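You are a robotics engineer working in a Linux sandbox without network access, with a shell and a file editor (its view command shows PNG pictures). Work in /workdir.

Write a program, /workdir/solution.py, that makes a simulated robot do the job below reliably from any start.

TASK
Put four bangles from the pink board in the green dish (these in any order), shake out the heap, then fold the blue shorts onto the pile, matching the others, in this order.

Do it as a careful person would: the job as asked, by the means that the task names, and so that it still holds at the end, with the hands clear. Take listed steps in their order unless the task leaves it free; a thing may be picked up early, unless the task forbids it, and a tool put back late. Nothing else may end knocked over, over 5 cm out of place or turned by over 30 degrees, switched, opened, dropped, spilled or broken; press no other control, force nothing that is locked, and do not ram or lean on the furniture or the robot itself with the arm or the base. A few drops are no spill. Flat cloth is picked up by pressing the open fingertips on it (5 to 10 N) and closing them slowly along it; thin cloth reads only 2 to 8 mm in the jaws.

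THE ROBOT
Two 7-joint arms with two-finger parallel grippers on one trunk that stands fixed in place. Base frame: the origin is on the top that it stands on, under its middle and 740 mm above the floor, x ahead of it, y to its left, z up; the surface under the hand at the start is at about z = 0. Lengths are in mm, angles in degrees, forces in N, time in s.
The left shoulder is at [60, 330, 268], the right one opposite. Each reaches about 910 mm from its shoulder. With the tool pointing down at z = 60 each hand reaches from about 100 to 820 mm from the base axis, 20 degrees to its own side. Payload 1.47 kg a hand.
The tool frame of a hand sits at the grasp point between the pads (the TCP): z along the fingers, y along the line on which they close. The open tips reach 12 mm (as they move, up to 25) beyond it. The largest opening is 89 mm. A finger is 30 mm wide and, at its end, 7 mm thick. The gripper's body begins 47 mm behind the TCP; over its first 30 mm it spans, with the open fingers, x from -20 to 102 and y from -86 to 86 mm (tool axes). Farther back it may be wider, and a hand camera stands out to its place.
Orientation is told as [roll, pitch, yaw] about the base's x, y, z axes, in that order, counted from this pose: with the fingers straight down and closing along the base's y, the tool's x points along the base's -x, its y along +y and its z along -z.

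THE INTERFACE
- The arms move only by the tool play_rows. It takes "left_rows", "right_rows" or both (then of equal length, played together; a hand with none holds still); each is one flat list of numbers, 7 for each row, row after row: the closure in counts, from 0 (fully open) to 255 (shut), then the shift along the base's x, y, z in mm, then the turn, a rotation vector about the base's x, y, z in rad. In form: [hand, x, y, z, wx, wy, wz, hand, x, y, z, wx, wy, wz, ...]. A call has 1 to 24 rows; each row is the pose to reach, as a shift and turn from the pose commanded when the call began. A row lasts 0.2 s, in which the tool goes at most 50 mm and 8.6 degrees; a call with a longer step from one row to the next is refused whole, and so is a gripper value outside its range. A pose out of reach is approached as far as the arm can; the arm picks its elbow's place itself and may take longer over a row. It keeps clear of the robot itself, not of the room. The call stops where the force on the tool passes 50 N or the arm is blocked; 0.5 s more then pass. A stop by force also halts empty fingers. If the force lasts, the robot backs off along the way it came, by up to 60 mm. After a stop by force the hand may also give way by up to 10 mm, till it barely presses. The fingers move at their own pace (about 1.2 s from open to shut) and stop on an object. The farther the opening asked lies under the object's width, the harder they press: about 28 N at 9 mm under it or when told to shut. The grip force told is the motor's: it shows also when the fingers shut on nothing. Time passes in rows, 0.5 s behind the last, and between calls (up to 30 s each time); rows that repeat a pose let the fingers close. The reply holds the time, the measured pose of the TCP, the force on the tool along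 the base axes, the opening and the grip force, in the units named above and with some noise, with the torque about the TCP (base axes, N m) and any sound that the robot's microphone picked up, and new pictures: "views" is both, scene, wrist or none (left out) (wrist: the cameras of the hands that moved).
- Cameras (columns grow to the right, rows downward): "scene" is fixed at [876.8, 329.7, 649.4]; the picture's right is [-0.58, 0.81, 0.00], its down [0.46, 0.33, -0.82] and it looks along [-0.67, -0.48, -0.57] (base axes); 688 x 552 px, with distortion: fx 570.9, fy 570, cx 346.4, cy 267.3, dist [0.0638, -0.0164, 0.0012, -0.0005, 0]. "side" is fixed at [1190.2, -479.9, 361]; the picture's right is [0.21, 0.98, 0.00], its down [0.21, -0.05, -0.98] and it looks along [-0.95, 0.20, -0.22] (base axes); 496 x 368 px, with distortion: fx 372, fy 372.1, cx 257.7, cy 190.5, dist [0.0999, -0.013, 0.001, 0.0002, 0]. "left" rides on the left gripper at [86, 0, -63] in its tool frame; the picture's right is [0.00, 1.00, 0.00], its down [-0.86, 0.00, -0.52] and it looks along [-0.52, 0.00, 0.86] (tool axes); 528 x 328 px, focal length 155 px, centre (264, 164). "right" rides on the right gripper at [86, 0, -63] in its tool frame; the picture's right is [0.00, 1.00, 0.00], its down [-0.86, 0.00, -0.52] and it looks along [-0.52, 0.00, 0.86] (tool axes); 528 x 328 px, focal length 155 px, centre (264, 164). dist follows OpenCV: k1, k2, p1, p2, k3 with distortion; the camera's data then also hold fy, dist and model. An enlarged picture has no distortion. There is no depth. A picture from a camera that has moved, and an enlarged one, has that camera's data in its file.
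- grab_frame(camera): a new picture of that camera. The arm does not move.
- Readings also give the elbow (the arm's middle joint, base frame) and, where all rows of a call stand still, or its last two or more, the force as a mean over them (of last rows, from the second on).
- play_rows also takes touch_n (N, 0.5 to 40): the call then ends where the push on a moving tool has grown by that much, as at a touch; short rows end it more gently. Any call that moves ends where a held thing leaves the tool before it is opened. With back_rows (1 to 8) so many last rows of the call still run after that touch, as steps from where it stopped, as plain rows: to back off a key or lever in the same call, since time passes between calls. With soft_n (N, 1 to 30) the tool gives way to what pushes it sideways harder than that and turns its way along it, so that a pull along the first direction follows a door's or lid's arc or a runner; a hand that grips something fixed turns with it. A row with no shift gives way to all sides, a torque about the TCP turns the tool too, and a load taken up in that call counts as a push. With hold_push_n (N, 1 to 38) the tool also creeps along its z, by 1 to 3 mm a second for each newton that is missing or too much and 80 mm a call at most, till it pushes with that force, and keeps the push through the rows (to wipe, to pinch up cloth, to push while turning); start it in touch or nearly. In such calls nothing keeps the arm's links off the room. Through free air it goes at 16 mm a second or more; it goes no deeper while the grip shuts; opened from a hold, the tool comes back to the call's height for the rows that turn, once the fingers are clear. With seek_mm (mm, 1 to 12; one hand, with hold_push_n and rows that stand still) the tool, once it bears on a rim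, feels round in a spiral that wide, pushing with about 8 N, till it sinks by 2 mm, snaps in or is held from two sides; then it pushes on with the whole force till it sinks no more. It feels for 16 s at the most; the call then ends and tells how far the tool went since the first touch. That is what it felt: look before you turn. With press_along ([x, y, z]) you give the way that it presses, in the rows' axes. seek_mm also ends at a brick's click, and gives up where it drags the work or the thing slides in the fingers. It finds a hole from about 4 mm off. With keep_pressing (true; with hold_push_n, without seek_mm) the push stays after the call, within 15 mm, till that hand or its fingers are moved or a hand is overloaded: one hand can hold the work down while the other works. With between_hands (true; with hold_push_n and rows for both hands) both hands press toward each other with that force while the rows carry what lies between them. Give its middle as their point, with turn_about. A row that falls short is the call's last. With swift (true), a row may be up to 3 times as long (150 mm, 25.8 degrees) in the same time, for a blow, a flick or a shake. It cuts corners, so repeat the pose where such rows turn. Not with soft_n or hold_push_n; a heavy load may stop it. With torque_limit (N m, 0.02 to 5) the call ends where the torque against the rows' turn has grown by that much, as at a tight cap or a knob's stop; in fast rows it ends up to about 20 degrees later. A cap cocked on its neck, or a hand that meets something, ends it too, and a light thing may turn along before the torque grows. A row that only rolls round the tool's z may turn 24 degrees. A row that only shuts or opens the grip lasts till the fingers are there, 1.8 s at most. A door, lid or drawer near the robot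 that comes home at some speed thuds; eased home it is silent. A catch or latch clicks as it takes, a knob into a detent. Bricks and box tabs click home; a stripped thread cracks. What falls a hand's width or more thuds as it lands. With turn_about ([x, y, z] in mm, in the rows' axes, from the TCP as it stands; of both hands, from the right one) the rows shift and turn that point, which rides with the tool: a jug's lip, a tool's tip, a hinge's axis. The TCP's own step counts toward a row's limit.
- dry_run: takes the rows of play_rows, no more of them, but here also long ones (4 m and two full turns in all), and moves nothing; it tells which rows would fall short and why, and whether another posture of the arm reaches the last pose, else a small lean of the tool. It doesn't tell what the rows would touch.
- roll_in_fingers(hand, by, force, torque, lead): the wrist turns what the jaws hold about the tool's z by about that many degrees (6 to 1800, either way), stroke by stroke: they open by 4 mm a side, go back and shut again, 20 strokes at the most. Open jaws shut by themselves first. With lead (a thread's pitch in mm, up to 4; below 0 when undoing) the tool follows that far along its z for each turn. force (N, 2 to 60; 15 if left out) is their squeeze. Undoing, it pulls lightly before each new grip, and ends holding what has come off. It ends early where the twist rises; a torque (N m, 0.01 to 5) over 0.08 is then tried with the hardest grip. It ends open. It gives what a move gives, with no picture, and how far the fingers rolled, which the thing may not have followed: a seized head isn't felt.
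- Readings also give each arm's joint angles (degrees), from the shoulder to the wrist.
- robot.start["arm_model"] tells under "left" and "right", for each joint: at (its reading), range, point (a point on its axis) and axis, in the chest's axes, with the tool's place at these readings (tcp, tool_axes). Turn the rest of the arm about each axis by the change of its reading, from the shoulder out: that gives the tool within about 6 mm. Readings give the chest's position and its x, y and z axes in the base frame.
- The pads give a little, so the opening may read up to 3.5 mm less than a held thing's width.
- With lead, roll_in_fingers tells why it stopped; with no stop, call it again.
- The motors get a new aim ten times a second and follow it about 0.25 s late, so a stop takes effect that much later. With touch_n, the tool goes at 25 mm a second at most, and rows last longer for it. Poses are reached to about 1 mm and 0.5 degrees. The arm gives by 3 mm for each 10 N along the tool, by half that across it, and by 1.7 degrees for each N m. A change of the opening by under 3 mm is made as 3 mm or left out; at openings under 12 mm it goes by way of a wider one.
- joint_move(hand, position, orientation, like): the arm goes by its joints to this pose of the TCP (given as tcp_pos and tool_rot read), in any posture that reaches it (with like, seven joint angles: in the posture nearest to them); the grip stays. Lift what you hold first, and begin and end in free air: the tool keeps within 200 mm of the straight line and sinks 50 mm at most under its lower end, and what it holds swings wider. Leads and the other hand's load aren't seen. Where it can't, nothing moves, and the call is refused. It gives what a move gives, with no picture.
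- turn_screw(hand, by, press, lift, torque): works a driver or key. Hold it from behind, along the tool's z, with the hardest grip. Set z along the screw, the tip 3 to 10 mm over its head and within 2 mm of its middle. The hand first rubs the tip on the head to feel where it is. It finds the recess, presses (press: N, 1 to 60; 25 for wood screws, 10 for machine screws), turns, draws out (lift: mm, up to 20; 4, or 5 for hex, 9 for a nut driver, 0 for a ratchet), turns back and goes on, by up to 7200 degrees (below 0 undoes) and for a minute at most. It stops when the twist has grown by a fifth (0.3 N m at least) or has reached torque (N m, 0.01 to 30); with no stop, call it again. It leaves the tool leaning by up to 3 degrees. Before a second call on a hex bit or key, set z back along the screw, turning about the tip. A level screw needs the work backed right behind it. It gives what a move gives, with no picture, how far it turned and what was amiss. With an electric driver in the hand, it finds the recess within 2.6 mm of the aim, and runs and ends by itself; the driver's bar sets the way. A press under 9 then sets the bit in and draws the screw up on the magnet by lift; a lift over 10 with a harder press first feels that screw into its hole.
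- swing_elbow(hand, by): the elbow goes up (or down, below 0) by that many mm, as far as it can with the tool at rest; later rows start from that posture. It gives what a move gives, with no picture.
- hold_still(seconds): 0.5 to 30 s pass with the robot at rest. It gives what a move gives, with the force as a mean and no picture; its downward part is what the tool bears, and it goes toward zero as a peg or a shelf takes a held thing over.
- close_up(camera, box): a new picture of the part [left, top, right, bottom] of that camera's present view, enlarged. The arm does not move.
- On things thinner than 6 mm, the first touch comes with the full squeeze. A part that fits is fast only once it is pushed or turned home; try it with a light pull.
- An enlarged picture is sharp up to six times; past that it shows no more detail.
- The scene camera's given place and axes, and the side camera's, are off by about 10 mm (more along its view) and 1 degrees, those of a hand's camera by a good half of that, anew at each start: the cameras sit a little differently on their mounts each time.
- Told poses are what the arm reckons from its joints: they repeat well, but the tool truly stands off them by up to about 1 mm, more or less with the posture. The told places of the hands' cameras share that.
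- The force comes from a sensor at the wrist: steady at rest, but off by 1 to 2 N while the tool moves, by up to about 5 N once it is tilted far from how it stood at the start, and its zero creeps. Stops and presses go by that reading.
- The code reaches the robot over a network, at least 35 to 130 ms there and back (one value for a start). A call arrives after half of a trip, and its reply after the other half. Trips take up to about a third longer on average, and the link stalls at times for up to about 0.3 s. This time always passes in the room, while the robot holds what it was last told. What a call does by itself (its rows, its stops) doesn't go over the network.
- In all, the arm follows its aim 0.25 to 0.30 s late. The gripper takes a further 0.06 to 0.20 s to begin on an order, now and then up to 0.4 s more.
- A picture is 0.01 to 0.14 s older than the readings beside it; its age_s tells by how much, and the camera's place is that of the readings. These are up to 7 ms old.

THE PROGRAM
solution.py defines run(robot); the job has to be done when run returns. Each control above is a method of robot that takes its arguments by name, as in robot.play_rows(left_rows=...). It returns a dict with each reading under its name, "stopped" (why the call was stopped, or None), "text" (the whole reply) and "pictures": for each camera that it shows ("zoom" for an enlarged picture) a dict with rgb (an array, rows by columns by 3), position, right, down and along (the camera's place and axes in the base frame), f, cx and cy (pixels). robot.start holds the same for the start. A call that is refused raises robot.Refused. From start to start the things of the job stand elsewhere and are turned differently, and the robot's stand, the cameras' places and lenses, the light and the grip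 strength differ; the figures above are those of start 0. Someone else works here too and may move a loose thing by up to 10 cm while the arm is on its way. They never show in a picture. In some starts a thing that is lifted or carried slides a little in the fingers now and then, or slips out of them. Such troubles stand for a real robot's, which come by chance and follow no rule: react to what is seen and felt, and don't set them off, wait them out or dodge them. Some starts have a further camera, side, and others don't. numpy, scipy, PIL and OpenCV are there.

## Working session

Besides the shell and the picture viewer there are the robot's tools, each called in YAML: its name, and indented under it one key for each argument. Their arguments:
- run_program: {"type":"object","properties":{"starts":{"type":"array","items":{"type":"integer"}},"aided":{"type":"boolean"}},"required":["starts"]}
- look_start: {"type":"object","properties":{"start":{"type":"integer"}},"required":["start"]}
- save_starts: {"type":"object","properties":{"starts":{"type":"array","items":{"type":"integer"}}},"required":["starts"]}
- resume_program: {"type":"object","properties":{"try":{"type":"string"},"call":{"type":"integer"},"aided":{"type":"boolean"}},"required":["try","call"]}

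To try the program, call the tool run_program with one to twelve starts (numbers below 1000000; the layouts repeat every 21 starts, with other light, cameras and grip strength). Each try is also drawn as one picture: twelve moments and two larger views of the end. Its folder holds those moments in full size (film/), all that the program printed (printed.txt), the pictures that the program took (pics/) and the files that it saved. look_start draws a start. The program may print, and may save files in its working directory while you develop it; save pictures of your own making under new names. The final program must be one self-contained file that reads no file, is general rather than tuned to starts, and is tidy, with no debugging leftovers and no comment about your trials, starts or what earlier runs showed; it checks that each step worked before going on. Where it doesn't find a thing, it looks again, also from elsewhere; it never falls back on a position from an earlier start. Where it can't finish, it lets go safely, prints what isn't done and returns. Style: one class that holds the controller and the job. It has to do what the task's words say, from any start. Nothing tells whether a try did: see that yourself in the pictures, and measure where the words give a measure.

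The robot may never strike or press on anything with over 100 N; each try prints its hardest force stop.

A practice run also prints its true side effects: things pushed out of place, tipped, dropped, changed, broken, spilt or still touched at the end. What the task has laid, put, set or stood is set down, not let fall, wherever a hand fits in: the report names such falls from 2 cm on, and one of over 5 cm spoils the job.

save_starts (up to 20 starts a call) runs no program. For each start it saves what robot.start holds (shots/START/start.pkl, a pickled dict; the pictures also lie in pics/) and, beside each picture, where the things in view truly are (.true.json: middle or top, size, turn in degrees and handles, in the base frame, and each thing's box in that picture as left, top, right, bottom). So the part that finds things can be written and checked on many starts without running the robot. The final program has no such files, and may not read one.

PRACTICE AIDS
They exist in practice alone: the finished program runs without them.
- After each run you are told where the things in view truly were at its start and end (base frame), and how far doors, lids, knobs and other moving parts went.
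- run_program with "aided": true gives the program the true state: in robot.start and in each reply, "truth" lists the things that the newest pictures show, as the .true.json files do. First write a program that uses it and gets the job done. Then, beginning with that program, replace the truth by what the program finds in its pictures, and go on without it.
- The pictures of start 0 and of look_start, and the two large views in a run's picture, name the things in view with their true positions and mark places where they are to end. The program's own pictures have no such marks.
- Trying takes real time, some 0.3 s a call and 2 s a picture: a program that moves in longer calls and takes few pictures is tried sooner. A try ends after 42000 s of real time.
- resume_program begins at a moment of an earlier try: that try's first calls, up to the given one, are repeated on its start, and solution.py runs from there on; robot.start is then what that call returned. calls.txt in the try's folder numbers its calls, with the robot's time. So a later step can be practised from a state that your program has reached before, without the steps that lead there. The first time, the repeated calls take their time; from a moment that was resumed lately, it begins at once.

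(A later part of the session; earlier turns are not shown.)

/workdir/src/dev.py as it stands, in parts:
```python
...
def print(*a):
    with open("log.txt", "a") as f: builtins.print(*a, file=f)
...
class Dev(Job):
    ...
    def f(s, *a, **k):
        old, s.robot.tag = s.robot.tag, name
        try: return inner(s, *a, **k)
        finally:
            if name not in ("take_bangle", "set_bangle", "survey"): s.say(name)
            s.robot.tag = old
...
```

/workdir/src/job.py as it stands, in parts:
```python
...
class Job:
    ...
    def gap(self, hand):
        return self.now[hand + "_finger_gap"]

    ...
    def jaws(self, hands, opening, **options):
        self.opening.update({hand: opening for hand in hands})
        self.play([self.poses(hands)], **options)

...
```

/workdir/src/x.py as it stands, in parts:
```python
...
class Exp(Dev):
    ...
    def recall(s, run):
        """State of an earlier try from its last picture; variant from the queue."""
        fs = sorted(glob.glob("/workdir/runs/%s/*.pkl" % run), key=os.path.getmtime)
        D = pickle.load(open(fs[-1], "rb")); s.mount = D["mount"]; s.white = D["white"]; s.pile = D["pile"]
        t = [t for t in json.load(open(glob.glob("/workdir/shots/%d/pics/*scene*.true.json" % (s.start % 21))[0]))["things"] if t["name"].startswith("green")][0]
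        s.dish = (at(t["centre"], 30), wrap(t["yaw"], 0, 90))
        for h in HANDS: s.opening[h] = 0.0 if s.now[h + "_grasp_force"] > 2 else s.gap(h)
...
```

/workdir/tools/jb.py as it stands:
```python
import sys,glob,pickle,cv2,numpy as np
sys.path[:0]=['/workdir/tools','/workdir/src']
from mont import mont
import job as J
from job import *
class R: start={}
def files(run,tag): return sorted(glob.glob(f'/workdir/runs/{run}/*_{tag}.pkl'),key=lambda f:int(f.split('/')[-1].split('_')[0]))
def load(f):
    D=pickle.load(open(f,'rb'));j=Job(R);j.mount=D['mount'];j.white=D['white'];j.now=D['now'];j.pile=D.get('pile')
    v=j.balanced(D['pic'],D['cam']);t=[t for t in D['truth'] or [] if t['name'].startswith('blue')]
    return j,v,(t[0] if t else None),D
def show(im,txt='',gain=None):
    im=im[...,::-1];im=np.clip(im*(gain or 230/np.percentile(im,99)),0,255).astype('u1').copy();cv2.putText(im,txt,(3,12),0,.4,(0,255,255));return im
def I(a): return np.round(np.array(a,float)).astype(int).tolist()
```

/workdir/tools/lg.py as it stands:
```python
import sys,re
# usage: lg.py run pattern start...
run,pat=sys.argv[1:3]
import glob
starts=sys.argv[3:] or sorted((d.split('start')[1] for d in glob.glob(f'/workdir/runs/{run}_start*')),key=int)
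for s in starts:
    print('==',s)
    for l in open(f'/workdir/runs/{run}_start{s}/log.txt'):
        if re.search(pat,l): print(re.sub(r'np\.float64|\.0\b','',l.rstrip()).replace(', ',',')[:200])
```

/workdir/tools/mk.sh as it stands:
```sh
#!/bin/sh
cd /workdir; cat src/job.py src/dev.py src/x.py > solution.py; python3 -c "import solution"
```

run_program:
  starts: [0,1,4,6,12,13,23,24,26,28,29,30]
  aided: true

```text
start 0: the program ran to its end; ended at 303 s after 194 calls; force stops 0; side effects: none; picture: runs/047_start0/film.png
truly, at the start (base frame, mm): bangle middle [531.0, -172.0, 14.0], turned 71.0 degrees; keep dish top [488.0, 99.0, 10.0], turned 86.0 degrees; bangle middle [431.0, -35.0, 15.0], turned -94.0 degrees; bangle middle [530.0, -62.0, 15.0], turned 27.0 degrees; bangle middle [430.0, -318.0, 9.0], turned 39.0 degrees; blue denim shorts middle [187.0, -687.0, 33.0], its own corners (two of the hem, then the upper outer ends) [[115.0, -749.0, 1.0], [232.0, -732.0, 1.0], [238.0, -666.0, 3.0], [64.0, -624.0, 6.0]], the middle of its top edge [225.0, -589.0, 1.0], 24% lying open; folded cream shorts middle [245.0, 32.0, 34.0], turned 88.0 degrees; pink board middle [330.0, 19.0, 3.0], turned 86.0 degrees; folded black shorts middle [253.0, 29.0, 15.0], turned 85.0 degrees; green dish middle [488.0, 99.0, 19.0], turned 86.0 degrees
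truly, at the end (base frame, mm): bangle middle [520.0, 131.0, 19.0], turned -135.0 degrees; keep dish top [488.0, 99.0, 10.0], turned 86.0 degrees; bangle middle [457.0, 134.0, 19.0], turned 32.0 degrees; bangle middle [517.0, 68.0, 19.0], turned 71.0 degrees; bangle middle [455.0, 72.0, 19.0], turned 39.0 degrees; blue denim shorts middle [258.0, 8.0, 57.0], its own corners (two of the hem, then the upper outer ends) [[201.0, 169.0, 65.0], [215.0, 168.0, 47.0], [134.0, 77.0, 73.0], [140.0, -3.0, 47.0]], the middle of its top edge [116.0, -99.0, 70.0], 29% lying open; folded cream shorts middle [246.0, 32.0, 34.0], turned 88.0 degrees; folded black shorts middle [254.0, 29.0, 15.0], turned 85.0 degrees; yellow small plug middle [341.0, 345.0, 6.0], turned 90.0 degrees; yellow wide plug middle [340.0, 405.0, 6.0], turned 90.0 degrees; white small plug middle [339.0, 459.0, 6.0], turned 90.0 degrees; pink board middle [330.0, 19.0, 3.0], turned 86.0 degrees; yellow lead middle [459.0, 375.0, 2.0]; white wide plug middle [340.0, 519.0, 6.0], turned 90.0 degrees; white lead middle [460.0, 489.0, 2.0]
truly, parts that move: pink mailer front wall turns from 90 (shut) to 0 (open) degrees: 0 at the start, 0 to 0 on the way, 0 at the end; pink mailer left front ear turns from 90 (shut) to 0 (open) degrees: -0 at the start, -0 to -0 on the way, -0 at the end; pink mailer right front ear turns from 90 (shut) to 0 (open) degrees: -0 at the start, -0 to -0 on the way, -0 at the end; pink mailer left inner wall turns from 90 (shut) to 0 (open) degrees: 0 at the start, 0 to 0 on the way, 0 at the end; pink mailer left wall top turns from 90 (shut) to 0 (open) degrees: 0 at the start, 0 to 0 on the way, 0 at the end; pink mailer left outer wall turns from 90 (shut) to 0 (open) degrees: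 0 at the start, 0 to 0 on the way, 0 at the end

start 1: the program ran to its end; ended at 334 s after 205 calls; force stops 0; side effects: none; picture: runs/047_start1/film.png
truly, at the start (base frame, mm): bangle middle [553.0, -103.0, 13.0], turned 87.0 degrees; keep dish top [471.0, 159.0, 10.0], turned 89.0 degrees; bangle middle [424.0, -61.0, 15.0], turned -91.0 degrees; bangle middle [507.0, 18.0, 15.0], turned -91.0 degrees; bangle middle [421.0, 22.0, 15.0], turned -91.0 degrees; blue denim shorts middle [241.0, -706.0, 33.0], its own corners (two of the hem, then the upper outer ends) [[173.0, -774.0, 1.0], [288.0, -748.0, 1.0], [290.0, -682.0, 3.0], [114.0, -652.0, 6.0]], the middle of its top edge [272.0, -606.0, 1.0], 24% lying open; folded cream shorts middle [232.0, 80.0, 34.0], turned 90.0 degrees; folded black shorts middle [242.0, 81.0, 15.0], turned 88.0 degrees; pink board middle [318.0, 71.0, 3.0], turned 89.0 degrees; green dish middle [471.0, 159.0, 19.0], turned 89.0 degrees
truly, at the end (base frame, mm): bangle middle [503.0, 188.0, 19.0], turned -89.0 degrees; keep dish top [471.0, 159.0, 10.0], turned 89.0 degrees; bangle middle [440.0, 189.0, 19.0], turned -105.0 degrees; bangle middle [502.0, 125.0, 19.0], turned -56.0 degrees; bangle middle [439.0, 128.0, 19.0], turned 82.0 degrees; blue denim shorts middle [249.0, 57.0, 58.0], its own corners (two of the hem, then the upper outer ends) [[178.0, 163.0, 84.0], [182.0, 202.0, 53.0], [116.0, 116.0, 74.0], [96.0, 109.0, 59.0]], the middle of its top edge [111.0, -57.0, 71.0], 28% lying open; folded cream shorts middle [233.0, 80.0, 34.0], turned 90.0 degrees; folded black shorts middle [242.0, 81.0, 15.0], turned 88.0 degrees; yellow small plug middle [341.0, 395.0, 6.0],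 turned 90.0 degrees; yellow wide plug middle [340.0, 455.0, 6.0], turned 90.0 degrees; pink board middle [318.0, 71.0, 3.0], turned 89.0 degrees; yellow lead middle [459.0, 425.0, 2.0]; white small plug middle [339.0, 509.0, 6.0], turned 90.0 degrees; green dish middle [471.0, 159.0, 19.0], turned 89.0 degrees; white wide plug middle [340.0, 569.0, 6.0], turned 90.0 degrees
truly, parts that move: pink mailer front wall turns from 90 (shut) to 0 (open) degrees: 0 at the start, 0 to 0 on the way, 0 at the end; pink mailer right front ear turns from 90 (shut) to 0 (open) degrees: -0 at the start, -0 to -0 on the way, -0 at the end; pink mailer left front ear turns from 90 (shut) to 0 (open) degrees: -0 at the start, -0 to -0 on the way, -0 at the end; pink mailer left outer wall turns from 90 (shut) to 0 (open) degrees: 0 at the start, 0 to 0 on the way, 0 at the end; pink mailer left wall top turns from 90 (shut) to 0 (open) degrees: 0 at the start, 0 to 0 on the way, 0 at the end; pink mailer left inner wall turns from 90 (shut) to 0 (open) degrees: 0 at the start, 0 to 0 on the way, 0 at the end

start 4: the program ran to its end; ended at 316 s after 201 calls; force stops 0; side effects: none; picture: runs/047_start4/film.png
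truly, at the start (base frame, mm): bangle middle [429.0, -249.0, 9.0], turned 140.0 degrees; keep dish top [464.0, 177.0, 10.0], turned 94.0 degrees; bangle middle [521.0, -43.0, 15.0], turned -86.0 degrees; bangle middle [425.0, 36.0, 15.0], turned -86.0 degrees; bangle middle [547.0, 45.0, 15.0], turned -112.0 degrees; blue denim shorts middle [115.0, -661.0, 33.0], its own corners (two of the hem, then the upper outer ends) [[43.0, -723.0, 1.0], [160.0, -706.0, 1.0], [166.0, -640.0, 3.0], [-8.0, -598.0, 6.0]], the middle of its top edge [153.0, -563.0, 1.0], 24% lying open; folded cream shorts middle [232.0, 79.0, 34.0], turned 95.0 degrees; folded black shorts middle [241.0, 85.0, 15.0], turned 92.0 degrees; pink board middle [318.0, 77.0, 3.0], turned 94.0 degrees; green dish middle [464.0, 177.0, 19.0], turned 94.0 degrees
truly, at the end (base frame, mm): bangle middle [501.0, 212.0, 19.0], turned -139.0 degrees; keep dish top [464.0, 177.0, 10.0], turned 94.0 degrees; bangle middle [438.0, 208.0, 19.0], turned -115.0 degrees; bangle middle [505.0, 150.0, 19.0], turned -79.0 degrees; bangle middle [442.0, 146.0, 19.0], turned 144.0 degrees; blue denim shorts middle [249.0, 64.0, 58.0], its own corners (two of the hem, then the upper outer ends) [[176.0, 203.0, 68.0], [207.0, 195.0, 45.0], [140.0, 108.0, 111.0], [107.0, 82.0, 49.0]], the middle of its top edge [117.0, -51.0, 66.0], 28% lying open; folded cream shorts middle [232.0, 79.0, 34.0], turned 95.0 degrees; folded black shorts middle [241.0, 85.0, 15.0], turned 92.0 degrees; yellow small plug middle [341.0, 395.0, 6.0], turned 90.0 degrees; yellow wide plug middle [340.0, 455.0, 6.0], turned 90.0 degrees; pink board middle [318.0, 77.0, 3.0], turned 94.0 degrees; yellow lead middle [459.0, 425.0, 2.0];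 white small plug middle [339.0, 509.0, 6.0], turned 90.0 degrees; green dish middle [464.0, 177.0, 19.0], turned 94.0 degrees; white wide plug middle [340.0, 569.0, 6.0], turned 90.0 degrees
truly, parts that move: pink mailer front wall turns from 90 (shut) to 0 (open) degrees: 0 at the start, 0 to 0 on the way, 0 at the end; pink mailer right front ear turns from 90 (shut) to 0 (open) degrees: -0 at the start, -0 to -0 on the way, -0 at the end; pink mailer left front ear turns from 90 (shut) to 0 (open) degrees: -0 at the start, -0 to -0 on the way, -0 at the end; pink mailer right outer wall turns from 90 (shut) to 0 (open) degrees: 0 at the start, 0 to 0 on the way, 0 at the end; pink mailer left inner wall turns from 90 (shut) to 0 (open) degrees: 0 at the start, 0 to 0 on the way, 0 at the end; pink mailer left wall top turns from 90 (shut) to 0 (open) degrees: 0 at the start, 0 to 0 on the way, 0 at the end; pink mailer left outer wall turns from 90 (shut) to 0 (open) degrees: 0 at the start, 0 to 0 on the way, 0 at the end

start 6: the program ran to its end; ended at 322 s after 206 calls; force stops 0; side effects: none; picture: runs/047_start6/film.png
truly, at the start (base frame, mm): bangle middle [564.0, 55.0, 15.0], turned 175.0 degrees; keep dish top [479.0, 171.0, 10.0], turned 93.0 degrees; bangle middle [533.0, -49.0, 15.0], turned -87.0 degrees; bangle middle [414.0, -273.0, 9.0], turned -2.0 degrees; bangle middle [438.0, 31.0, 15.0], turned -87.0 degrees; blue denim shorts middle [98.0, -720.0, 33.0], its own corners (two of the hem, then the upper outer ends) [[54.0, -805.0, 1.0], [156.0, -746.0, 1.0], [138.0, -682.0, 3.0], [-40.0, -708.0, 6.0]], the middle of its top edge [97.0, -615.0, 1.0], 24% lying open; pink board middle [331.0, 74.0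, 3.0], turned 93.0 degrees; green dish middle [479.0, 171.0, 19.0], turned 93.0 degrees; folded cream shorts middle [245.0, 77.0, 34.0], turned 94.0 degrees; folded black shorts middle [254.0, 83.0, 15.0], turned 91.0 degrees
truly, at the end (base frame, mm): bangle middle [510.0, 204.0, 19.0], turned 175.0 degrees; keep dish top [479.0, 171.0, 10.0], turned 93.0 degrees; bangle middle [447.0, 201.0, 19.0], turned -82.0 degrees; bangle middle [512.0, 142.0, 19.0], turned -89.0 degrees; bangle middle [436.0, 142.0, 30.0], turned -13.0 degrees; blue denim shorts middle [257.0, 51.0, 56.0], its own corners (two of the hem, then the upper outer ends) [[164.0, 165.0, 72.0], [198.0, 190.0, 45.0], [137.0, 105.0, 92.0], [101.0, 84.0, 47.0]], the middle of its top edge [128.0, -68.0, 65.0], 30% lying open; folded cream shorts middle [246.0, 77.0, 34.0], turned 94.0 degrees; folded black shorts middle [254.0, 83.0, 15.0], turned 91.0 degrees; yellow small plug middle [341.0, 395.0, 6.0], turned 90.0 degrees; yellow wide plug middle [340.0, 455.0, 6.0], turned 90.0 degrees; pink board middle [331.0, 74.0, 3.0], turned 93.0 degrees; yellow lead middle [459.0, 425.0, 2.0]; white small plug middle [339.0, 509.0, 6.0], turned 90.0 degrees; green dish middle [479.0, 171.0, 19.0], turned 93.0 degrees; white wide plug middle [340.0, 569.0, 6.0], turned 90.0 degrees
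truly, parts that move: pink mailer front wall turns from 90 (shut) to 0 (open) degrees: 0 at the start, 0 to 0 on the way, 0 at the end; pink mailer right front ear turns from 90 (shut) to 0 (open) degrees: -0 at the start, -0 to -0 on the way, -0 at the end; pink mailer left front ear turns from 90 (shut) to 0 (open) degrees: -0 at the start, -0 to -0 on the way, -0 at the end; pink mailer left inner wall turns from 90 (shut) to 0 (open) degrees: 0 at the start, 0 to 0 on the way, 0 at the end; pink mailer left wall top turns from 90 (shut) to 0 (open) degrees: 0 at the start, 0 to 0 on the way, 0 at the end; pink mailer left outer wall turns from 90 (shut) to 0 (open) degrees: 0 at the start, 0 to 0 on the way, 0 at the end

start 12: the program ran to its end; ended at 314 s after 196 calls; force stops 0; side effects: none; picture: runs/047_start12/film.png
truly, at the start (base frame, mm): bangle middle [531.0, -229.0, 15.0], turned 29.0 degrees; keep dish top [495.0, 10.0, 10.0], turned 88.0 degrees; bangle middle [419.0, -339.0, 9.0], turned -60.0 degrees; bangle middle [582.0, -120.0, 15.0], turned -165.0 degrees; bangle middle [442.0, -126.0, 15.0], turned -92.0 degrees; blue denim shorts middle [220.0, -822.0, 33.0], its own corners (two of the hem, then the upper outer ends) [[132.0, -859.0, 1.0], [249.0, -879.0, 1.0], [275.0, -817.0, 3.0], [122.0, -725.0, 6.0]], the middle of its top edge [287.0, -741.0, 1.0], 24% lying open; folded cream shorts middle [254.0, -65.0, 34.0], turned 90.0 degrees; folded black shorts middle [264.0, -65.0, 15.0], turned 87.0 degrees; pink board middle [340.0, -75.0, 3.0], turned 88.0 degrees; green dish middle [495.0, 10.0, 19.0], turned 88.0 degrees
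truly, at the end (base frame, mm): bangle middle [528.0, 40.0, 19.0], turned -130.0 degrees; keep dish top [495.0, 10.0, 10.0], turned 88.0 degrees; bangle middle [464.0, 41.0, 19.0], turned -154.0 degrees; bangle middle [525.0, -23.0, 19.0], turned 23.0 degrees; bangle middle [462.0, -21.0, 19.0], turned -58.0 degrees; blue denim shorts middle [271.0, -86.0, 59.0], its own corners (two of the hem, then the upper outer ends) [[198.0, 55.0, 68.0], [228.0, 65.0, 45.0], [144.0, -18.0, 83.0], [146.0, -93.0, 52.0]], the middle of its top edge [138.0, -196.0, 65.0], 29% lying open; folded cream shorts middle [255.0, -65.0, 34.0], turned 89.0 degrees; folded black shorts middle [264.0, -65.0, 15.0], turned 87.0 degrees; yellow wide plug middle [340.0, 355.0, 6.0], turned 90.0 degrees; yellow small plug middle [341.0, 295.0, 6.0], turned 90.0 degrees; white small plug middle [339.0, 409.0, 6.0], turned 90.0 degrees; yellow lead middle [459.0, 325.0, 2.0]; white wide plug middle [340.0, 469.0, 6.0], turned 90.0 degrees; pink board middle [340.0, -75.0, 3.0], turned 88.0 degrees; white lead middle [460.0, 439.0, 2.0]

start 13: the program ran to its end; ended at 313 s after 215 calls; force stops 0; side effects: none; picture: runs/047_start13/film.png
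truly, at the start (base frame, mm): bangle middle [427.0, 5.0, 15.0], turned -83.0 degrees; keep dish top [458.0, 147.0, 10.0], turned 97.0 degrees; bangle middle [528.0, -69.0, 15.0], turned -83.0 degrees; bangle middle [482.0, -272.0, 9.0], turned -159.0 degrees; bangle middle [531.0, 19.0, 15.0], turned 166.0 degrees; blue denim shorts middle [137.0, -642.0, 33.0], its own corners (two of the hem, then the upper outer ends) [[80.0, -719.0, 1.0], [190.0, -677.0, 1.0], [182.0, -611.0, 3.0], [3.0, -608.0, 6.0]], the middle of its top edge [153.0, -539.0, 1.0], 24% lying open; green dish middle [458.0, 147.0, 19.0], turned 97.0 degrees; pink board middle [318.0, 39.0, 3.0], turned 97.0 degrees; folded cream shorts middle [232.0, 36.0, 34.0], turned 98.0 degrees; folded black shorts middle [240.0, 38.0, 15.0], turned 96.0 degrees
truly, at the end (base frame, mm): bangle middle [486.0, 183.0, 19.0], turned -128.0 degrees; keep dish top [458.0, 147.0, 10.0], turned 97.0 degrees; bangle middle [424.0, 175.0, 19.0], turned 168.0 degrees; bangle middle [432.0, 114.0, 19.0], turned -87.0 degrees; bangle middle [494.0, 121.0, 19.0], turned -153.0 degrees; blue denim shorts middle [251.0, 15.0, 59.0], its own corners (two of the hem, then the upper outer ends) [[166.0, 162.0, 65.0], [196.0, 150.0, 45.0], [120.0, 52.0, 108.0], [124.0, 18.0, 50.0]], the middle of its top edge [126.0, -121.0, 65.0], 28% lying open; folded cream shorts middle [232.0, 36.0, 34.0], turned 98.0 degrees; folded black shorts middle [240.0, 38.0, 15.0], turned 96.0 degrees; yellow small plug middle [341.0, 395.0, 6.0], turned 90.0 degrees; yellow wide plug middle [340.0, 455.0, 6.0], turned 90.0 degrees; pink board middle [318.0, 39.0, 3.0], turned 97.0 degrees; yellow lead middle [459.0, 425.0, 2.0]; white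 small plug middle [339.0, 509.0, 6.0], turned 90.0 degrees; green dish middle [458.0, 147.0, 19.0], turned 97.0 degrees; white wide plug middle [340.0, 569.0, 6.0], turned 90.0 degrees
truly, parts that move: pink mailer front wall turns from 90 (shut) to 0 (open) degrees: 0 at the start, 0 to 0 on the way, 0 at the end; pink mailer left front ear turns from 90 (shut) to 0 (open) degrees: -0 at the start, -0 to -0 on the way, -0 at the end; pink mailer right front ear turns from 90 (shut) to 0 (open) degrees: -0 at the start, -0 to -0 on the way, -0 at the end; pink mailer left outer wall turns from 90 (shut) to 0 (open) degrees: 0 at the start, 0 to 0 on the way, 0 at the end; pink mailer right outer wall turns from 90 (shut) to 0 (open) degrees: 0 at the start, 0 to 0 on the way, 0 at the end

start 23: the program ran to its end; ended at 252 s after 131 calls; force stops 0; side effects: none; picture: runs/047_start23/film.png
truly, at the start (base frame, mm): bangle middle [571.0, -136.0, 15.0], turned -28.0 degrees; keep dish top [486.0, -1.0, 10.0], turned 91.0 degrees; bangle middle [531.0, -223.0, 15.0], turned -89.0 degrees; bangle middle [472.0, -364.0, 9.0], turned -30.0 degrees; bangle middle [439.0, -139.0, 15.0], turned -89.0 degrees; blue denim shorts middle [248.0, -807.0, 33.0], its own corners (two of the hem, then the upper outer ends) [[186.0, -879.0, 1.0], [300.0, -845.0, 1.0], [296.0, -778.0, 3.0], [117.0, -763.0, 6.0]], the middle of its top edge [272.0, -704.0, 1.0], 24% lying open; green dish middle [486.0, -1.0, 19.0], turned 91.0 degrees; pink board middle [335.0, -92.0, 3.0], turned 91.0 degrees; folded cream shorts middle [249.0, -86.0, 34.0], turned 92.0 degrees; folded black shorts middle [259.0, -83.0, 15.0], turned 89.0 degrees
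truly, at the end (base frame, mm): bangle middle [571.0, -136.0, 15.0], turned -28.0 degrees; keep dish top [486.0, -1.0, 10.0], turned 91.0 degrees; bangle middle [531.0, -223.0, 15.0], turned -89.0 degrees; bangle middle [472.0, -384.0, 9.0], turned -34.0 degrees; bangle middle [439.0, -139.0, 15.0], turned -89.0 degrees; blue denim shorts middle [262.0, -532.0, 25.0], its own corners (two of the hem, then the upper outer ends) [[405.0, -454.0, 4.0], [387.0, -418.0, 2.0], [53.0, -646.0, 48.0], [327.0, -575.0, 61.0]], the middle of its top edge [167.0, -641.0, 31.0], 32% lying open; yellow wide plug middle [340.0, 355.0, 6.0], turned 90.0 degrees; yellow small plug middle [341.0, 295.0, 6.0], turned 90.0 degrees; white small plug middle [339.0, 409.0, 6.0], turned 90.0 degrees; white wide plug middle [340.0, 469.0, 6.0], turned 90.0 degrees; yellow lead middle [459.0, 325.0, 2.0]; white lead middle [460.0, 439.0, 2.0]; wiring chart middle [100.0, 610.0, 172.0], turned 90.0 degrees
truly, parts that move: pink mailer left front ear turns from 90 (shut) to 0 (open) degrees: -0 at the start, -0 to -0 on the way, -0 at the end; pink mailer front wall turns from 90 (shut) to 0 (open) degrees: 0 at the start, 0 to 0 on the way, 0 at the end

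start 24: the program ran to its end; ended at 202 s after 117 calls; force stops 0; side effects: none; picture: runs/047_start24/film.png
truly, at the start (base frame, mm): bangle middle [527.0, -122.0, 15.0], turned 119.0 degrees; keep dish top [482.0, 121.0, 10.0], turned 87.0 degrees; bangle middle [543.0, -23.0, 15.0], turned 15.0 degrees; bangle middle [427.0, -14.0, 15.0], turned -93.0 degrees; bangle middle [426.0, -96.0, 15.0], turned -93.0 degrees; blue denim shorts middle [143.0, -727.0, 33.0], its own corners (two of the hem, then the upper outer ends) [[99.0, -812.0, 2.0], [201.0, -752.0, 1.0], [182.0, -689.0, 3.0], [5.0, -715.0, 6.0]], the middle of its top edge [142.0, -622.0, 1.0], 24% lying open; green dish middle [482.0, 121.0, 19.0], turned 87.0 degrees; pink board middle [326.0, 40.0, 3.0], turned 87.0 degrees; folded cream shorts middle [241.0, 52.0, 34.0], turned 88.0 degrees; folded black shorts middle [249.0, 50.0, 15.0], turned 85.0 degrees
truly, at the end (base frame, mm): bangle middle [527.0, -122.0, 15.0], turned 119.0 degrees; keep dish top [482.0, 121.0, 10.0], turned 87.0 degrees; bangle middle [543.0, -23.0, 15.0], turned 15.0 degrees; bangle middle [427.0, -14.0, 15.0], turned -93.0 degrees; bangle middle [426.0, -96.0, 15.0], turned -93.0 degrees; blue denim shorts middle [221.0, -589.0, 21.0], its own corners (two of the hem, then the upper outer ends) [[363.0, -529.0, 52.0], [63.0, -622.0, 45.0], [194.0, -646.0, 5.0], [376.0, -578.0, 2.0]], the middle of its top edge [359.0, -601.0, 13.0], 30% lying open; yellow small plug middle [341.0, 395.0, 6.0], turned 90.0 degrees; yellow wide plug middle [340.0, 455.0, 6.0], turned 90.0 degrees; yellow lead middle [459.0, 425.0, 2.0]; white small plug middle [339.0, 509.0, 6.0], turned 90.0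 degrees; white wide plug middle [340.0, 569.0, 6.0], turned 90.0 degrees; green dish middle [482.0, 121.0, 19.0], turned 87.0 degrees
truly, parts that move: pink mailer left inner wall turns from 90 (shut) to 0 (open) degrees: 0 at the start, 0 to 0 on the way, 0 at the end; pink mailer left wall top turns from 90 (shut) to 0 (open) degrees: 0 at the start, 0 to 0 on the way, 0 at the end; pink mailer left front ear turns from 90 (shut) to 0 (open) degrees: -0 at the start, -0 to -0 on the way, -0 at the end

start 26: the program ran to its end; ended at 204 s after 121 calls; force stops 0; side effects: none; picture: runs/047_start26/film.png
truly, at the start (base frame, mm): bangle middle [516.0, 38.0, 15.0], turned -89.0 degrees; keep dish top [477.0, 178.0, 10.0], turned 91.0 degrees; bangle middle [522.0, -45.0, 15.0], turned -89.0 degrees; bangle middle [401.0, -269.0, 9.0], turned 169.0 degrees; bangle middle [430.0, 39.0, 15.0], turned -89.0 degrees; blue denim shorts middle [173.0, -789.0, 27.0], its own corners (two of the hem, then the upper outer ends) [[86.0, -826.0, -1.0], [205.0, -830.0, -14.0], [229.0, -781.0, 3.0], [72.0, -692.0, 6.0]], the middle of its top edge [237.0, -703.0, 1.0], 23% lying open; folded cream shorts middle [240.0, 92.0, 34.0], turned 92.0 degrees; pink board middle [326.0, 86.0, 3.0], turned 91.0 degrees; folded black shorts middle [249.0, 95.0, 15.0], turned 89.0 degrees; green dish middle [477.0, 178.0, 19.0], turned 91.0 degrees
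truly, at the end (base frame, mm): bangle middle [516.0, 38.0, 15.0], turned -89.0 degrees; keep dish top [477.0, 178.0, 10.0], turned 91.0 degrees; bangle middle [522.0, -45.0, 15.0], turned -89.0 degrees; bangle middle [401.0, -268.0, 9.0], turned 169.0 degrees; bangle middle [430.0, 39.0, 15.0], turned -89.0 degrees; blue denim shorts middle [268.0, -557.0, 21.0], its own corners (two of the hem, then the upper outer ends) [[387.0, -402.0, 5.0], [97.0, -537.0, 9.0], [209.0, -535.0, 87.0], [486.0, -539.0, 2.0]], the middle of its top edge [366.0, -593.0, 34.0], 37% lying open; yellow small plug middle [341.0, 395.0, 6.0], turned 90.0 degrees; yellow wide plug middle [340.0, 455.0, 6.0], turned 90.0 degrees; yellow lead middle [459.0, 425.0, 2.0]; white small plug middle [339.0, 509.0, 6.0], turned 90.0 degrees; green dish middle [477.0, 178.0, 19.0], turned 91.0 degrees; folded cream shorts middle [240.0, 92.0, 34.0], turned 92.0 degrees; white wide plug middle [340.0, 569.0, 6.0], turned 90.0 degrees; pink board middle [326.0, 86.0, 3.0], turned 91.0 degrees

start 28: the program ran to its end; ended at 205 s after 122 calls; force stops 0; side effects: none; picture: runs/047_start28/film.png
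truly, at the start (base frame, mm): bangle middle [428.0, -74.0, 15.0], turned -92.0 degrees; keep dish top [480.0, 144.0, 10.0], turned 88.0 degrees; bangle middle [536.0, -79.0, 15.0], turned 91.0 degrees; bangle middle [427.0, 8.0, 15.0], turned -92.0 degrees; bangle middle [526.0, 16.0, 15.0], turned -70.0 degrees; blue denim shorts middle [166.0, -776.0, 30.0], its own corners (two of the hem, then the upper outer ends) [[79.0, -813.0, 2.0], [196.0, -830.0, -5.0], [221.0, -770.0, 3.0], [67.0, -679.0, 6.0]], the middle of its top edge [232.0, -693.0, 1.0], 24% lying open; green dish middle [480.0, 144.0, 19.0], turned 88.0 degrees; pink board middle [325.0, 60.0, 3.0], turned 88.0 degrees; folded cream shorts middle [240.0, 70.0, 34.0], turned 89.0 degrees; folded black shorts middle [249.0, 70.0, 15.0], turned 87.0 degrees
truly, at the end (base frame, mm): bangle middle [428.0, -74.0, 15.0], turned -92.0 degrees; keep dish top [480.0, 144.0, 10.0], turned 88.0 degrees; bangle middle [536.0, -79.0, 15.0], turned 91.0 degrees; bangle middle [427.0, 8.0, 15.0], turned -92.0 degrees; bangle middle [526.0, 16.0, 15.0], turned -70.0 degrees; blue denim shorts middle [334.0, -496.0, 17.0], its own corners (two of the hem, then the upper outer ends) [[68.0, -684.0, 43.0], [503.0, -323.0, 3.0], [476.0, -475.0, 2.0], [377.0, -546.0, 1.0]], the middle of its top edge [505.0, -527.0, 2.0], 51% lying open; yellow small plug middle [341.0, 395.0, 6.0], turned 90.0 degrees; yellow wide plug middle [340.0, 455.0, 6.0], turned 90.0 degrees; yellow lead middle [459.0, 425.0, 2.0]; white small plug middle [339.0, 509.0, 6.0], turned 90.0 degrees; green dish middle [480.0, 144.0, 19.0], turned 88.0 degrees; white wide plug middle [340.0, 569.0, 6.0], turned 90.0 degrees; folded cream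 shorts middle [240.0, 70.0, 34.0], turned 89.0 degrees
truly, parts that move: pink mailer left front ear turns from 90 (shut) to 0 (open) degrees: -0 at the start, -0 to -0 on the way, -0 at the end

start 29: the program ran to its end; ended at 212 s after 122 calls; force stops 0; side effects: none; picture: runs/047_start29/film.png
truly, at the start (base frame, mm): bangle middle [426.0, -56.0, 15.0], turned -84.0 degrees; keep dish top [459.0, 86.0, 10.0], turned 96.0 degrees; bangle middle [517.0, -38.0, 15.0], turned -74.0 degrees; bangle middle [544.0, -143.0, 15.0], turned 36.0 degrees; bangle middle [395.0, -342.0, 9.0], turned -135.0 degrees; blue denim shorts middle [107.0, -794.0, 33.0], its own corners (two of the hem, then the upper outer ends) [[29.0, -850.0, 1.0], [147.0, -843.0, 1.0], [159.0, -777.0, 3.0], [-11.0, -721.0, 6.0]], the middle of its top edge [153.0, -700.0, 1.0], 24% lying open; folded cream shorts middle [232.0, -22.0, 34.0], turned 98.0 degrees; pink board middle [318.0, -20.0, 3.0], turned 96.0 degrees; folded black shorts middle [240.0, -19.0, 15.0], turned 95.0 degrees; green dish middle [459.0, 86.0, 19.0], turned 96.0 degrees
truly, at the end (base frame, mm): bangle middle [426.0, -56.0, 15.0], turned -84.0 degrees; keep dish top [459.0, 86.0, 10.0], turned 96.0 degrees; bangle middle [517.0, -38.0, 15.0], turned -74.0 degrees; bangle middle [544.0, -143.0, 15.0], turned 36.0 degrees; bangle middle [396.0, -343.0, 9.0], turned -135.0 degrees; blue denim shorts middle [285.0, -551.0, 26.0], its own corners (two of the hem, then the upper outer ends) [[494.0, -452.0, 5.0], [62.0, -661.0, 37.0], [298.0, -449.0, 1.0], [349.0, -514.0, 2.0]], the middle of its top edge [418.0, -420.0, 12.0], 41% lying open; yellow wide plug middle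 [340.0, 355.0, 6.0], turned 90.0 degrees; yellow small plug middle [341.0, 295.0, 6.0], turned 90.0 degrees; white small plug middle [339.0, 409.0, 6.0], turned 90.0 degrees; white wide plug middle [340.0, 469.0, 6.0], turned 90.0 degrees; yellow lead middle [459.0, 325.0, 2.0]; white lead middle [460.0, 439.0, 2.0]; wiring chart middle [100.0, 610.0, 172.0], turned 90.0 degrees
truly, parts that move: pink mailer left front ear turns from 90 (shut) to 0 (open) degrees: -0 at the start, -0 to -0 on the way, -0 at the end; pink mailer left outer wall turns from 90 (shut) to 0 (open) degrees: 0 at the start, 0 to 0 on the way, 0 at the end

start 30: the program ran to its end; ended at 232 s after 131 calls; force stops 0; side effects: none; picture: runs/047_start30/film.png
truly, at the start (base frame, mm): bangle middle [518.0, -243.0, 9.0], turned 116.0 degrees; keep dish top [462.0, 159.0, 10.0], turned 94.0 degrees; bangle middle [425.0, 18.0, 15.0], turned -86.0 degrees; bangle middle [550.0, -99.0, 13.0], turned -110.0 degrees; bangle middle [511.0, 22.0, 15.0], turned -86.0 degrees; blue denim shorts middle [197.0, -739.0, 33.0], its own corners (two of the hem, then the upper outer ends) [[130.0, -808.0, 2.0], [245.0, -780.0, 1.0], [246.0, -714.0, 3.0], [69.0, -688.0, 6.0]], the middle of its top edge [226.0, -639.0, 1.0], 24% lying open; green dish middle [462.0, 159.0, 19.0], turned 94.0 degrees; pink board middle [318.0, 58.0, 3.0], turned 94.0 degrees; folded cream shorts middle [232.0, 58.0, 34.0], turned 96.0 degrees; folded black shorts middle [240.0, 63.0, 15.0], turned 93.0 degrees
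truly, at the end (base frame, mm): bangle middle [518.0, -243.0, 9.0], turned 116.0 degrees; keep dish top [462.0, 159.0, 10.0], turned 94.0 degrees; bangle middle [425.0, 18.0, 15.0], turned -86.0 degrees; bangle middle [550.0, -99.0, 13.0], turned -110.0 degrees; bangle middle [511.0, 22.0, 15.0], turned -86.0 degrees; blue denim shorts middle [289.0, -528.0, 23.0], its own corners (two of the hem, then the upper outer ends) [[85.0, -641.0, 18.0], [472.0, -430.0, 2.0], [284.0, -468.0, 2.0], [299.0, -552.0, 24.0]], the middle of its top edge [324.0, -507.0, 5.0], 40% lying open; yellow small plug middle [341.0, 395.0, 6.0], turned 90.0 degrees; yellow wide plug middle [340.0, 455.0, 6.0], turned 90.0 degrees; yellow lead middle [459.0, 425.0, 2.0]; white small plug middle [339.0, 509.0, 6.0], turned 90.0 degrees; green dish middle [462.0, 159.0, 19.0], turned 94.0 degrees; white wide plug middle [340.0, 569.0, 6.0], turned 90.0 degrees
```

```bash
cd /workdir; python3 tools/lg.py 047 "shut|W2|open \(|halved \(|folded|with |STOP|END| end " 0 1 4 6 12 13 | sed -E 's/q\[[^]]*\]//g; s/ f\[[^]]*\]//g; s/ box.*//' | cut -c1-150; python3 tools/seq.py 0.5 047_0:-4,-2,-1 047_1:-4,-2,-1 047_4:-4,-2,-1 047_6:-4,-2,-1 047_12:-4,-2,-1 047_13:-4,-2,-1
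```

```text
== 0
  shut #103 t=120 | r p[86,-625,29] g7.1/24 
  W2 [348,-386,300] true [331,-396,284]
  shut #118 t=155 | l p[396,-360,309] g8.1/3 
  open ([164,-339,0],8,[[193,189],[290,207]])
  shut #144 t=206 | l p[228,-330,28] g9.2/24 
  shut #150 t=223 | r p[563,-292,28] g7.1/5 
  halved ([437,-420,0],[-6,262])
  halved ([441,-524,0],[-4,272])
  shut #180 t=280 | l p[442,-302,34] g11.3/28  | r p[421,-498,34] g11.5/28 
  folded [12,4,4,-10] pile [375,-130,38] -2.5
   end own [[201,169,65],[215,168,47],[134,77,73],[140,-3,47]] neck [116,-99,70] open 0.29 top 90
== 1
  shut #111 t=141 | r p[134,-653,29] g8.1/27 
  W2 [322,-386,292] true [321,-396,287]
  shut #126 t=174 | l p[388,-337,301] g3/27 
  open ([164,-331,0],7,[[194,177],[285,230]])
  shut #155 t=234 | l p[229,-324,28] g8.5/11 
  shut #161 t=250 | r p[562,-288,29] g5.5/19 
  halved ([432,-427,0],[-6,261])
  halved ([431,-432,0],[-7,266])
  shut #191 t=308 | l p[441,-217,36] g16.6/21  | r p[413,-405,33] g13.3/18 
  folded [5,-2,-4,-25] pile [370,-78,38] 0.5
   end own [[178,163,84],[182,202,53],[116,116,74],[96,109,59]] neck [111,-57,71] open 0.28 top 90
== 4
  shut #108 t=130 | r p[13,-607,31] g6.3/20 
  W2 [326,-408,293] true [322,-406,281]
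  shut #123 t=167 | l p[390,-348,302] g8/5 
  open ([168,-327,0],6,[[195,195],[289,229]])
  shut #151 t=221 | l p[229,-317,28] g9.4/23 
  shut #157 t=236 | r p[568,-289,28] g5.2/20 
  halved ([437,-426,0],[-5,268])
  halved ([445,-521,0],[-2,269])
  shut #187 t=292 | l p[439,-302,33] g12.9/17  | r p[424,-495,32] g10.8/28 
  folded [21,3,-7,-16] pile [386,-64,38] 5
   end own [[176,203,68],[207,195,45],[140,108,111],[107,82,49]] neck [117,-51,66] open 0.28 top 111
== 6
  STOP stopped in row 1 (right hand): the held thing left the tool; the commanded pose is now the measured one
with a bangle: stopped in row 1 (right hand): the held thing left the tool; the commanded pose is now the measured one
  shut #114 t=134 | r p[-20,-701,29] g7.9/28 
  W2 [325,-387,304] true [323,-390,287]
  shut #129 t=168 | l p[388,-341,313] g7.2/4 
  open ([166,-332,0],5,[[192,189],[288,252]])
  shut #156 t=224 | l p[229,-325,29] g9.2/23 
  shut #162 t=243 | r p[566,-304,28] g7.2/3 
  halved ([437,-425,0],[-6,269])
  halved ([445,-516,0],[-3,265])
  shut #192 t=298 | l p[440,-302,33] g12.8/21  | r p[425,-491,34] g12.1/20 
  folded [7,2,6,-26] pile [392,-72,38] 4.3
   end own [[164,165,72],[198,190,45],[137,105,92],[101,84,47]] neck [128,-68,65] open 0.3 top 92
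== 12
  shut #104 t=124 | r p[144,-733,29] g6.8/23 
  W2 [339,-371,290] true [340,-380,283]
  shut #119 t=160 | l p[390,-346,300] g7.2/6 
  open ([178,-324,0],1,[[194,181],[284,265]])
  shut #146 t=217 | l p[229,-324,30] g8.4/7 
  shut #152 t=232 | r p[577,-320,29] g6.8/28 
  halved ([457,-425,0],[-4,265])
  halved ([439,-525,0],[-6,267])
  shut #182 t=290 | l p[447,-308,36] g16/20  | r p[419,-498,33] g10.6/28 
  folded [9,-1,2,-18] pile [389,-220,38] -1
   end own [[198,55,68],[228,65,45],[144,-18,83],[146,-93,52]] neck [138,-196,65] open 0.29 top 93
== 13
  shut #122 t=139 | r p[26,-605,29] g7.1/24 
  W2 [331,-394,288] true [332,-393,283]
  shut #137 t=169 | l p[390,-348,297] g7.1/28 
  open ([163,-329,0],7,[[196,202],[288,246]])
  shut #165 t=221 | l p[227,-314,28] g8.5/26 
  shut #171 t=234 | r p[562,-289,29] g7.1/20 
  halved ([437,-418,0],[-6,264])
  halved ([440,-518,0],[-5,266])
  shut #201 t=288 | l p[447,-302,34] g13.1/18  | r p[421,-492,33] g12.9/17 
  folded [14,-1,1,-16] pile [391,-100,38] 8
   end own [[166,162,65],[196,150,45],[120,52,108],[124,18,50]] neck [126,-121,65] open 0.28 top 108
```

View /workdir/tmp/a.png

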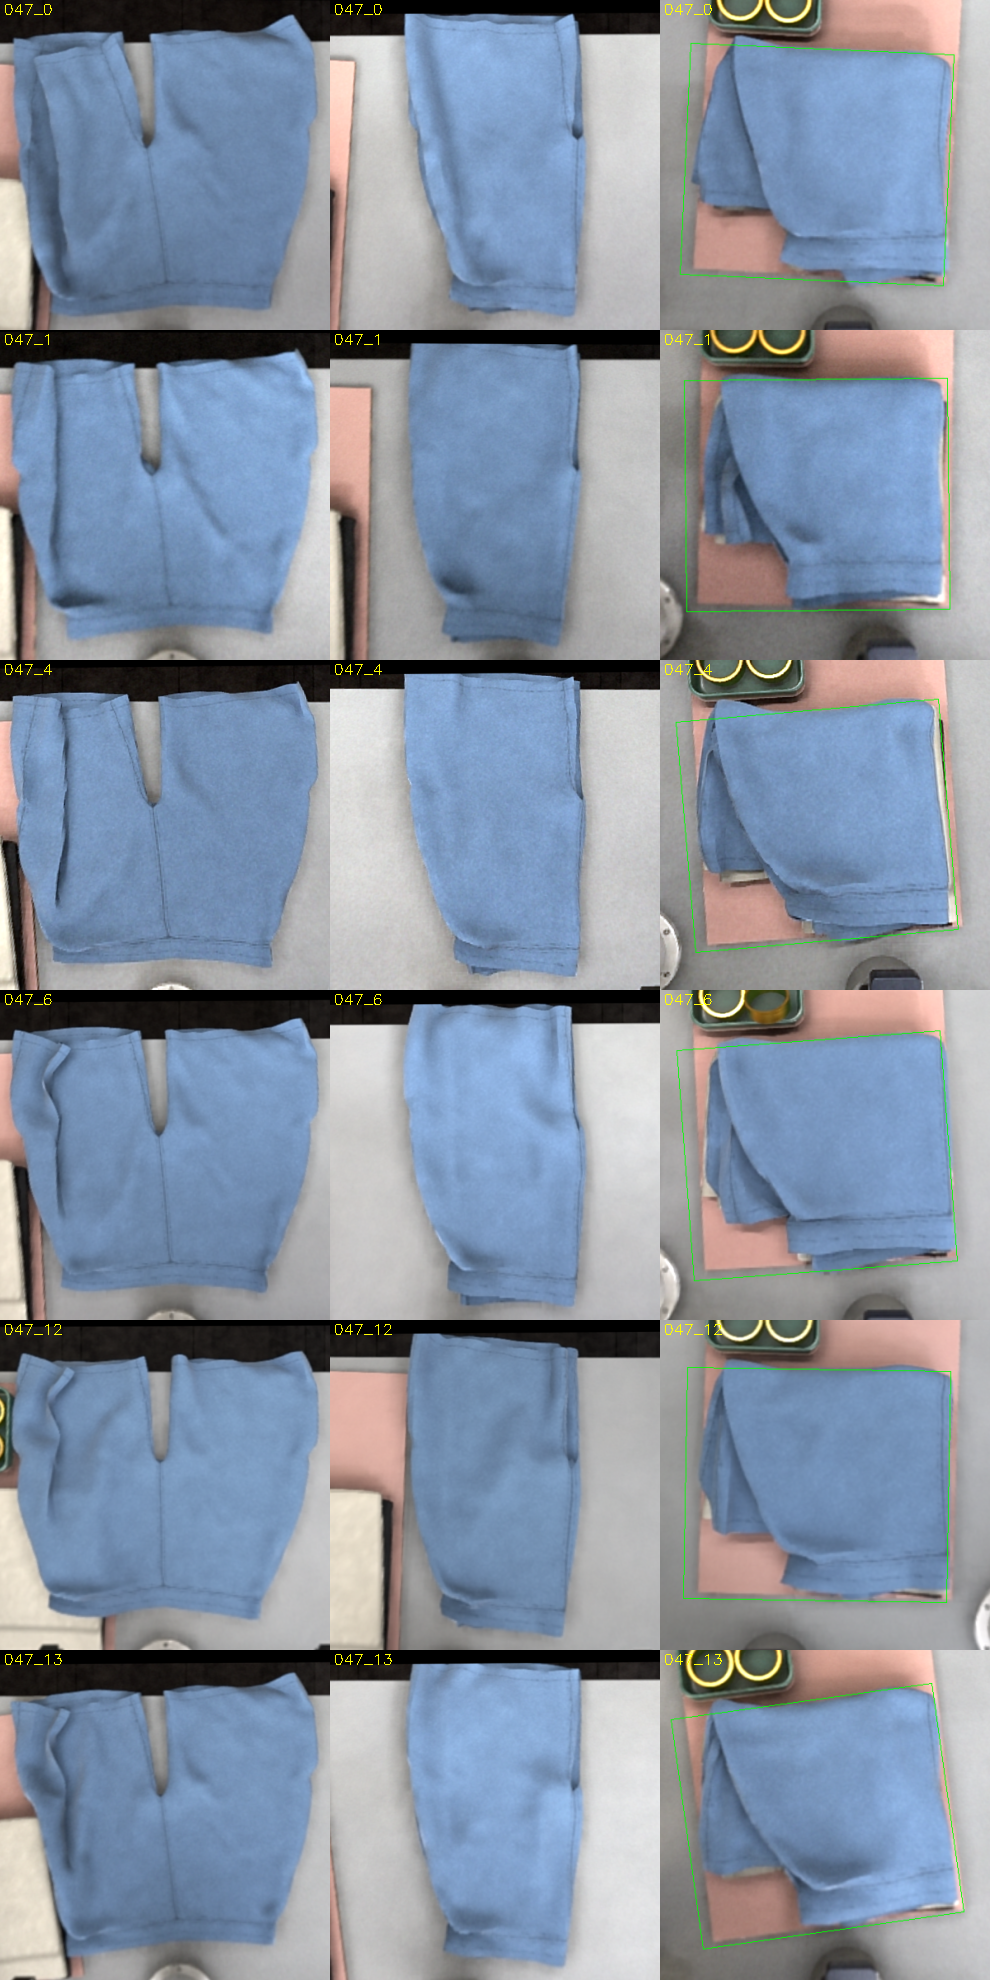

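```bash
cd /workdir && sed -n 115,119p runs/047_start0/calls.txt; sed -n 159,163p runs/047_start6/calls.txt; grep -h " end own" runs/042_start*/log.txt | grep -o "top [0-9]*" | tr '\n' ' '; grep -A3 -B6 "with a bangle" runs/047_start6/log.txt | cut -c1-150; grep "stored" runs/047_start6/log.txt | tail -3; cp src/x0.py src/x.py && cat >> src/x.py <<'E'
        s.recall("047_start%d" % s.start)
        out = []
        def go(o):
            t = s.now["time"]; Job.jaws(s, ["left"], o); out.append("%s:%.1f/%.0f(%.1fs)" % (o, s.gap("left"), s.now["left_grasp_force"], s.now["time"] - t))
        for st in ((4, 0), (7, 0), (7, 0, 3.5), (7, 3.5, 0), (0,), (1,), (2,), (3,), (3, 0), (4, 0), (5, 1), (10, 0), (10, 2), (10, 4, 0), (4, 0.5)):
            out.clear()
            for o in st: go(o)
            print(*out); Job.jaws(s, ["left"], 30)
E
sh tools/mk.sh
```

```text
115 143.6 s hold_still
116 146.2 s play_rows
117 149.0 s play_rows
118 154.6 s play_rows
119 158.2 s play_rows
159 231.3 s play_rows
160 234.1 s play_rows
161 237.3 s play_rows
162 242.9 s play_rows
163 247.5 s play_rows
top 80 top 84 top 79 top 78 top 83 top 88 top 81   dish [0, 0] stored [[31, 36], [-35, 31]]
   jaws (0.0,) at [513, -34, 38] 29.5
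   jaws (20.0,) at [494, 157, 42] 8.5
  dish [1, -1] stored [[34, -31], [31, 35], [-35, 31]]
   jaws (0.0,) at [433, -256, 32] 30.1
  STOP stopped in row 1 (right hand): the held thing left the tool; the commanded pose is now the measured one
with a bangle: stopped in row 1 (right hand): the held thing left the tool; the commanded pose is now the measured one
  opening #87 t=101 | r p[458, 154, 80] f[0, 0, 0] g0.0/23 q[43, 40, 10, 86, -8, 55, 97]
  joint_move right [29, -40, -3, 142, -14, 71, 61] -> [56, -18, 4, 113, -10, 76, 51] None
  joint_move right [60, -8, -36, 128, 9, 51, -62] -> [27, 17, 24, 112, -11, 39, 8] None
  dish [0, 0] stored [[31, 36], [-35, 31]]
  dish [1, -1] stored [[34, -31], [31, 35], [-35, 31]]
  dish [1, 0] stored [[34, -31], [31, 36], [-35, 30], [-54, -34], [-6, -2]]
```

resume_program:
  try: "047_start0"
  call: 116
  aided: true

```text
start 0: the program ran to its end; ended at 238 s after 44 calls; force stops 0; side effects: denim shorts is still touched; picture: runs/048_start0/film.png
truly, at the start (base frame, mm): bangle middle [531.0, -172.0, 14.0], turned 71.0 degrees; keep dish top [488.0, 99.0, 10.0], turned 86.0 degrees; bangle middle [431.0, -35.0, 15.0], turned -94.0 degrees; bangle middle [530.0, -62.0, 15.0], turned 27.0 degrees; bangle middle [430.0, -318.0, 9.0], turned 39.0 degrees; blue denim shorts middle [187.0, -687.0, 33.0], its own corners (two of the hem, then the upper outer ends) [[115.0, -749.0, 1.0], [232.0, -732.0, 1.0], [238.0, -666.0, 3.0], [64.0, -624.0, 6.0]], the middle of its top edge [225.0, -589.0, 1.0], 24% lying open; folded cream shorts middle [245.0, 32.0, 34.0], turned 88.0 degrees; pink board middle [330.0, 19.0, 3.0], turned 86.0 degrees; folded black shorts middle [253.0, 29.0, 15.0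], turned 85.0 degrees; green dish middle [488.0, 99.0, 19.0], turned 86.0 degrees
truly, at the end (base frame, mm): bangle middle [520.0, 131.0, 19.0], turned -135.0 degrees; keep dish top [488.0, 99.0, 10.0], turned 86.0 degrees; bangle middle [457.0, 134.0, 19.0], turned 32.0 degrees; bangle middle [517.0, 68.0, 19.0], turned 71.0 degrees; bangle middle [454.0, 72.0, 19.0], turned 39.0 degrees; blue denim shorts middle [428.0, -442.0, 310.0], its own corners (two of the hem, then the upper outer ends) [[379.0, -422.0, 181.0], [425.0, -529.0, 2.0], [392.0, -345.0, 285.0], [432.0, -413.0, 613.0]], the middle of its top edge [390.0, -384.0, 454.0], 12% lying open
truly, parts that move: pink mailer front wall turns from 90 (shut) to 0 (open) degrees: 0 at the start, 0 to 0 on the way, 0 at the end; pink mailer left front ear turns from 90 (shut) to 0 (open) degrees: -0 at the start, -0 to -0 on the way, -0 at the end; pink mailer right front ear turns from 90 (shut) to 0 (open) degrees: -0 at the start, -0 to -0 on the way, -0 at the end; pink mailer left inner wall turns from 90 (shut) to 0 (open) degrees: 0 at the start, 0 to 0 on the way, 0 at the end; pink mailer left wall top turns from 90 (shut) to 0 (open) degrees: 0 at the start, 0 to 0 on the way, 0 at the end
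```

```bash
cd /workdir && cat runs/048_start0/log.txt
```

```text
4:6.4/7(3.5s) 0:5.3/28(1.2s)
7:8.1/2(2.4s) 0:5.3/25(1.2s)
7:6.0/9(1.6s) 0:6.0/11(5.6s) 3.5:6.0/10(0.8s)
7:6.9/4(1.8s) 3.5:6.0/10(1.6s) 0:5.3/28(1.0s)
0:5.5/18(2.2s)
1:6.0/11(5.6s)
2:6.0/13(1.8s)
3:6.0/10(2.5s)
3:6.0/12(1.6s) 0:6.0/12(5.6s)
4:6.4/7(2.2s) 0:5.3/28(1.2s)
5:6.9/6(2.5s) 1:5.3/29(1.2s)
10:7.1/4(1.4s) 0:7.1/4(5.6s)
10:9.9/1(1.4s) 2:6.0/12(1.8s)
10:10.3/1(1.6s) 4:6.4/8(1.2s) 0:6.4/9(5.6s)
4:6.0/10(1.6s) 0.5:6.0/10(5.6s)
```

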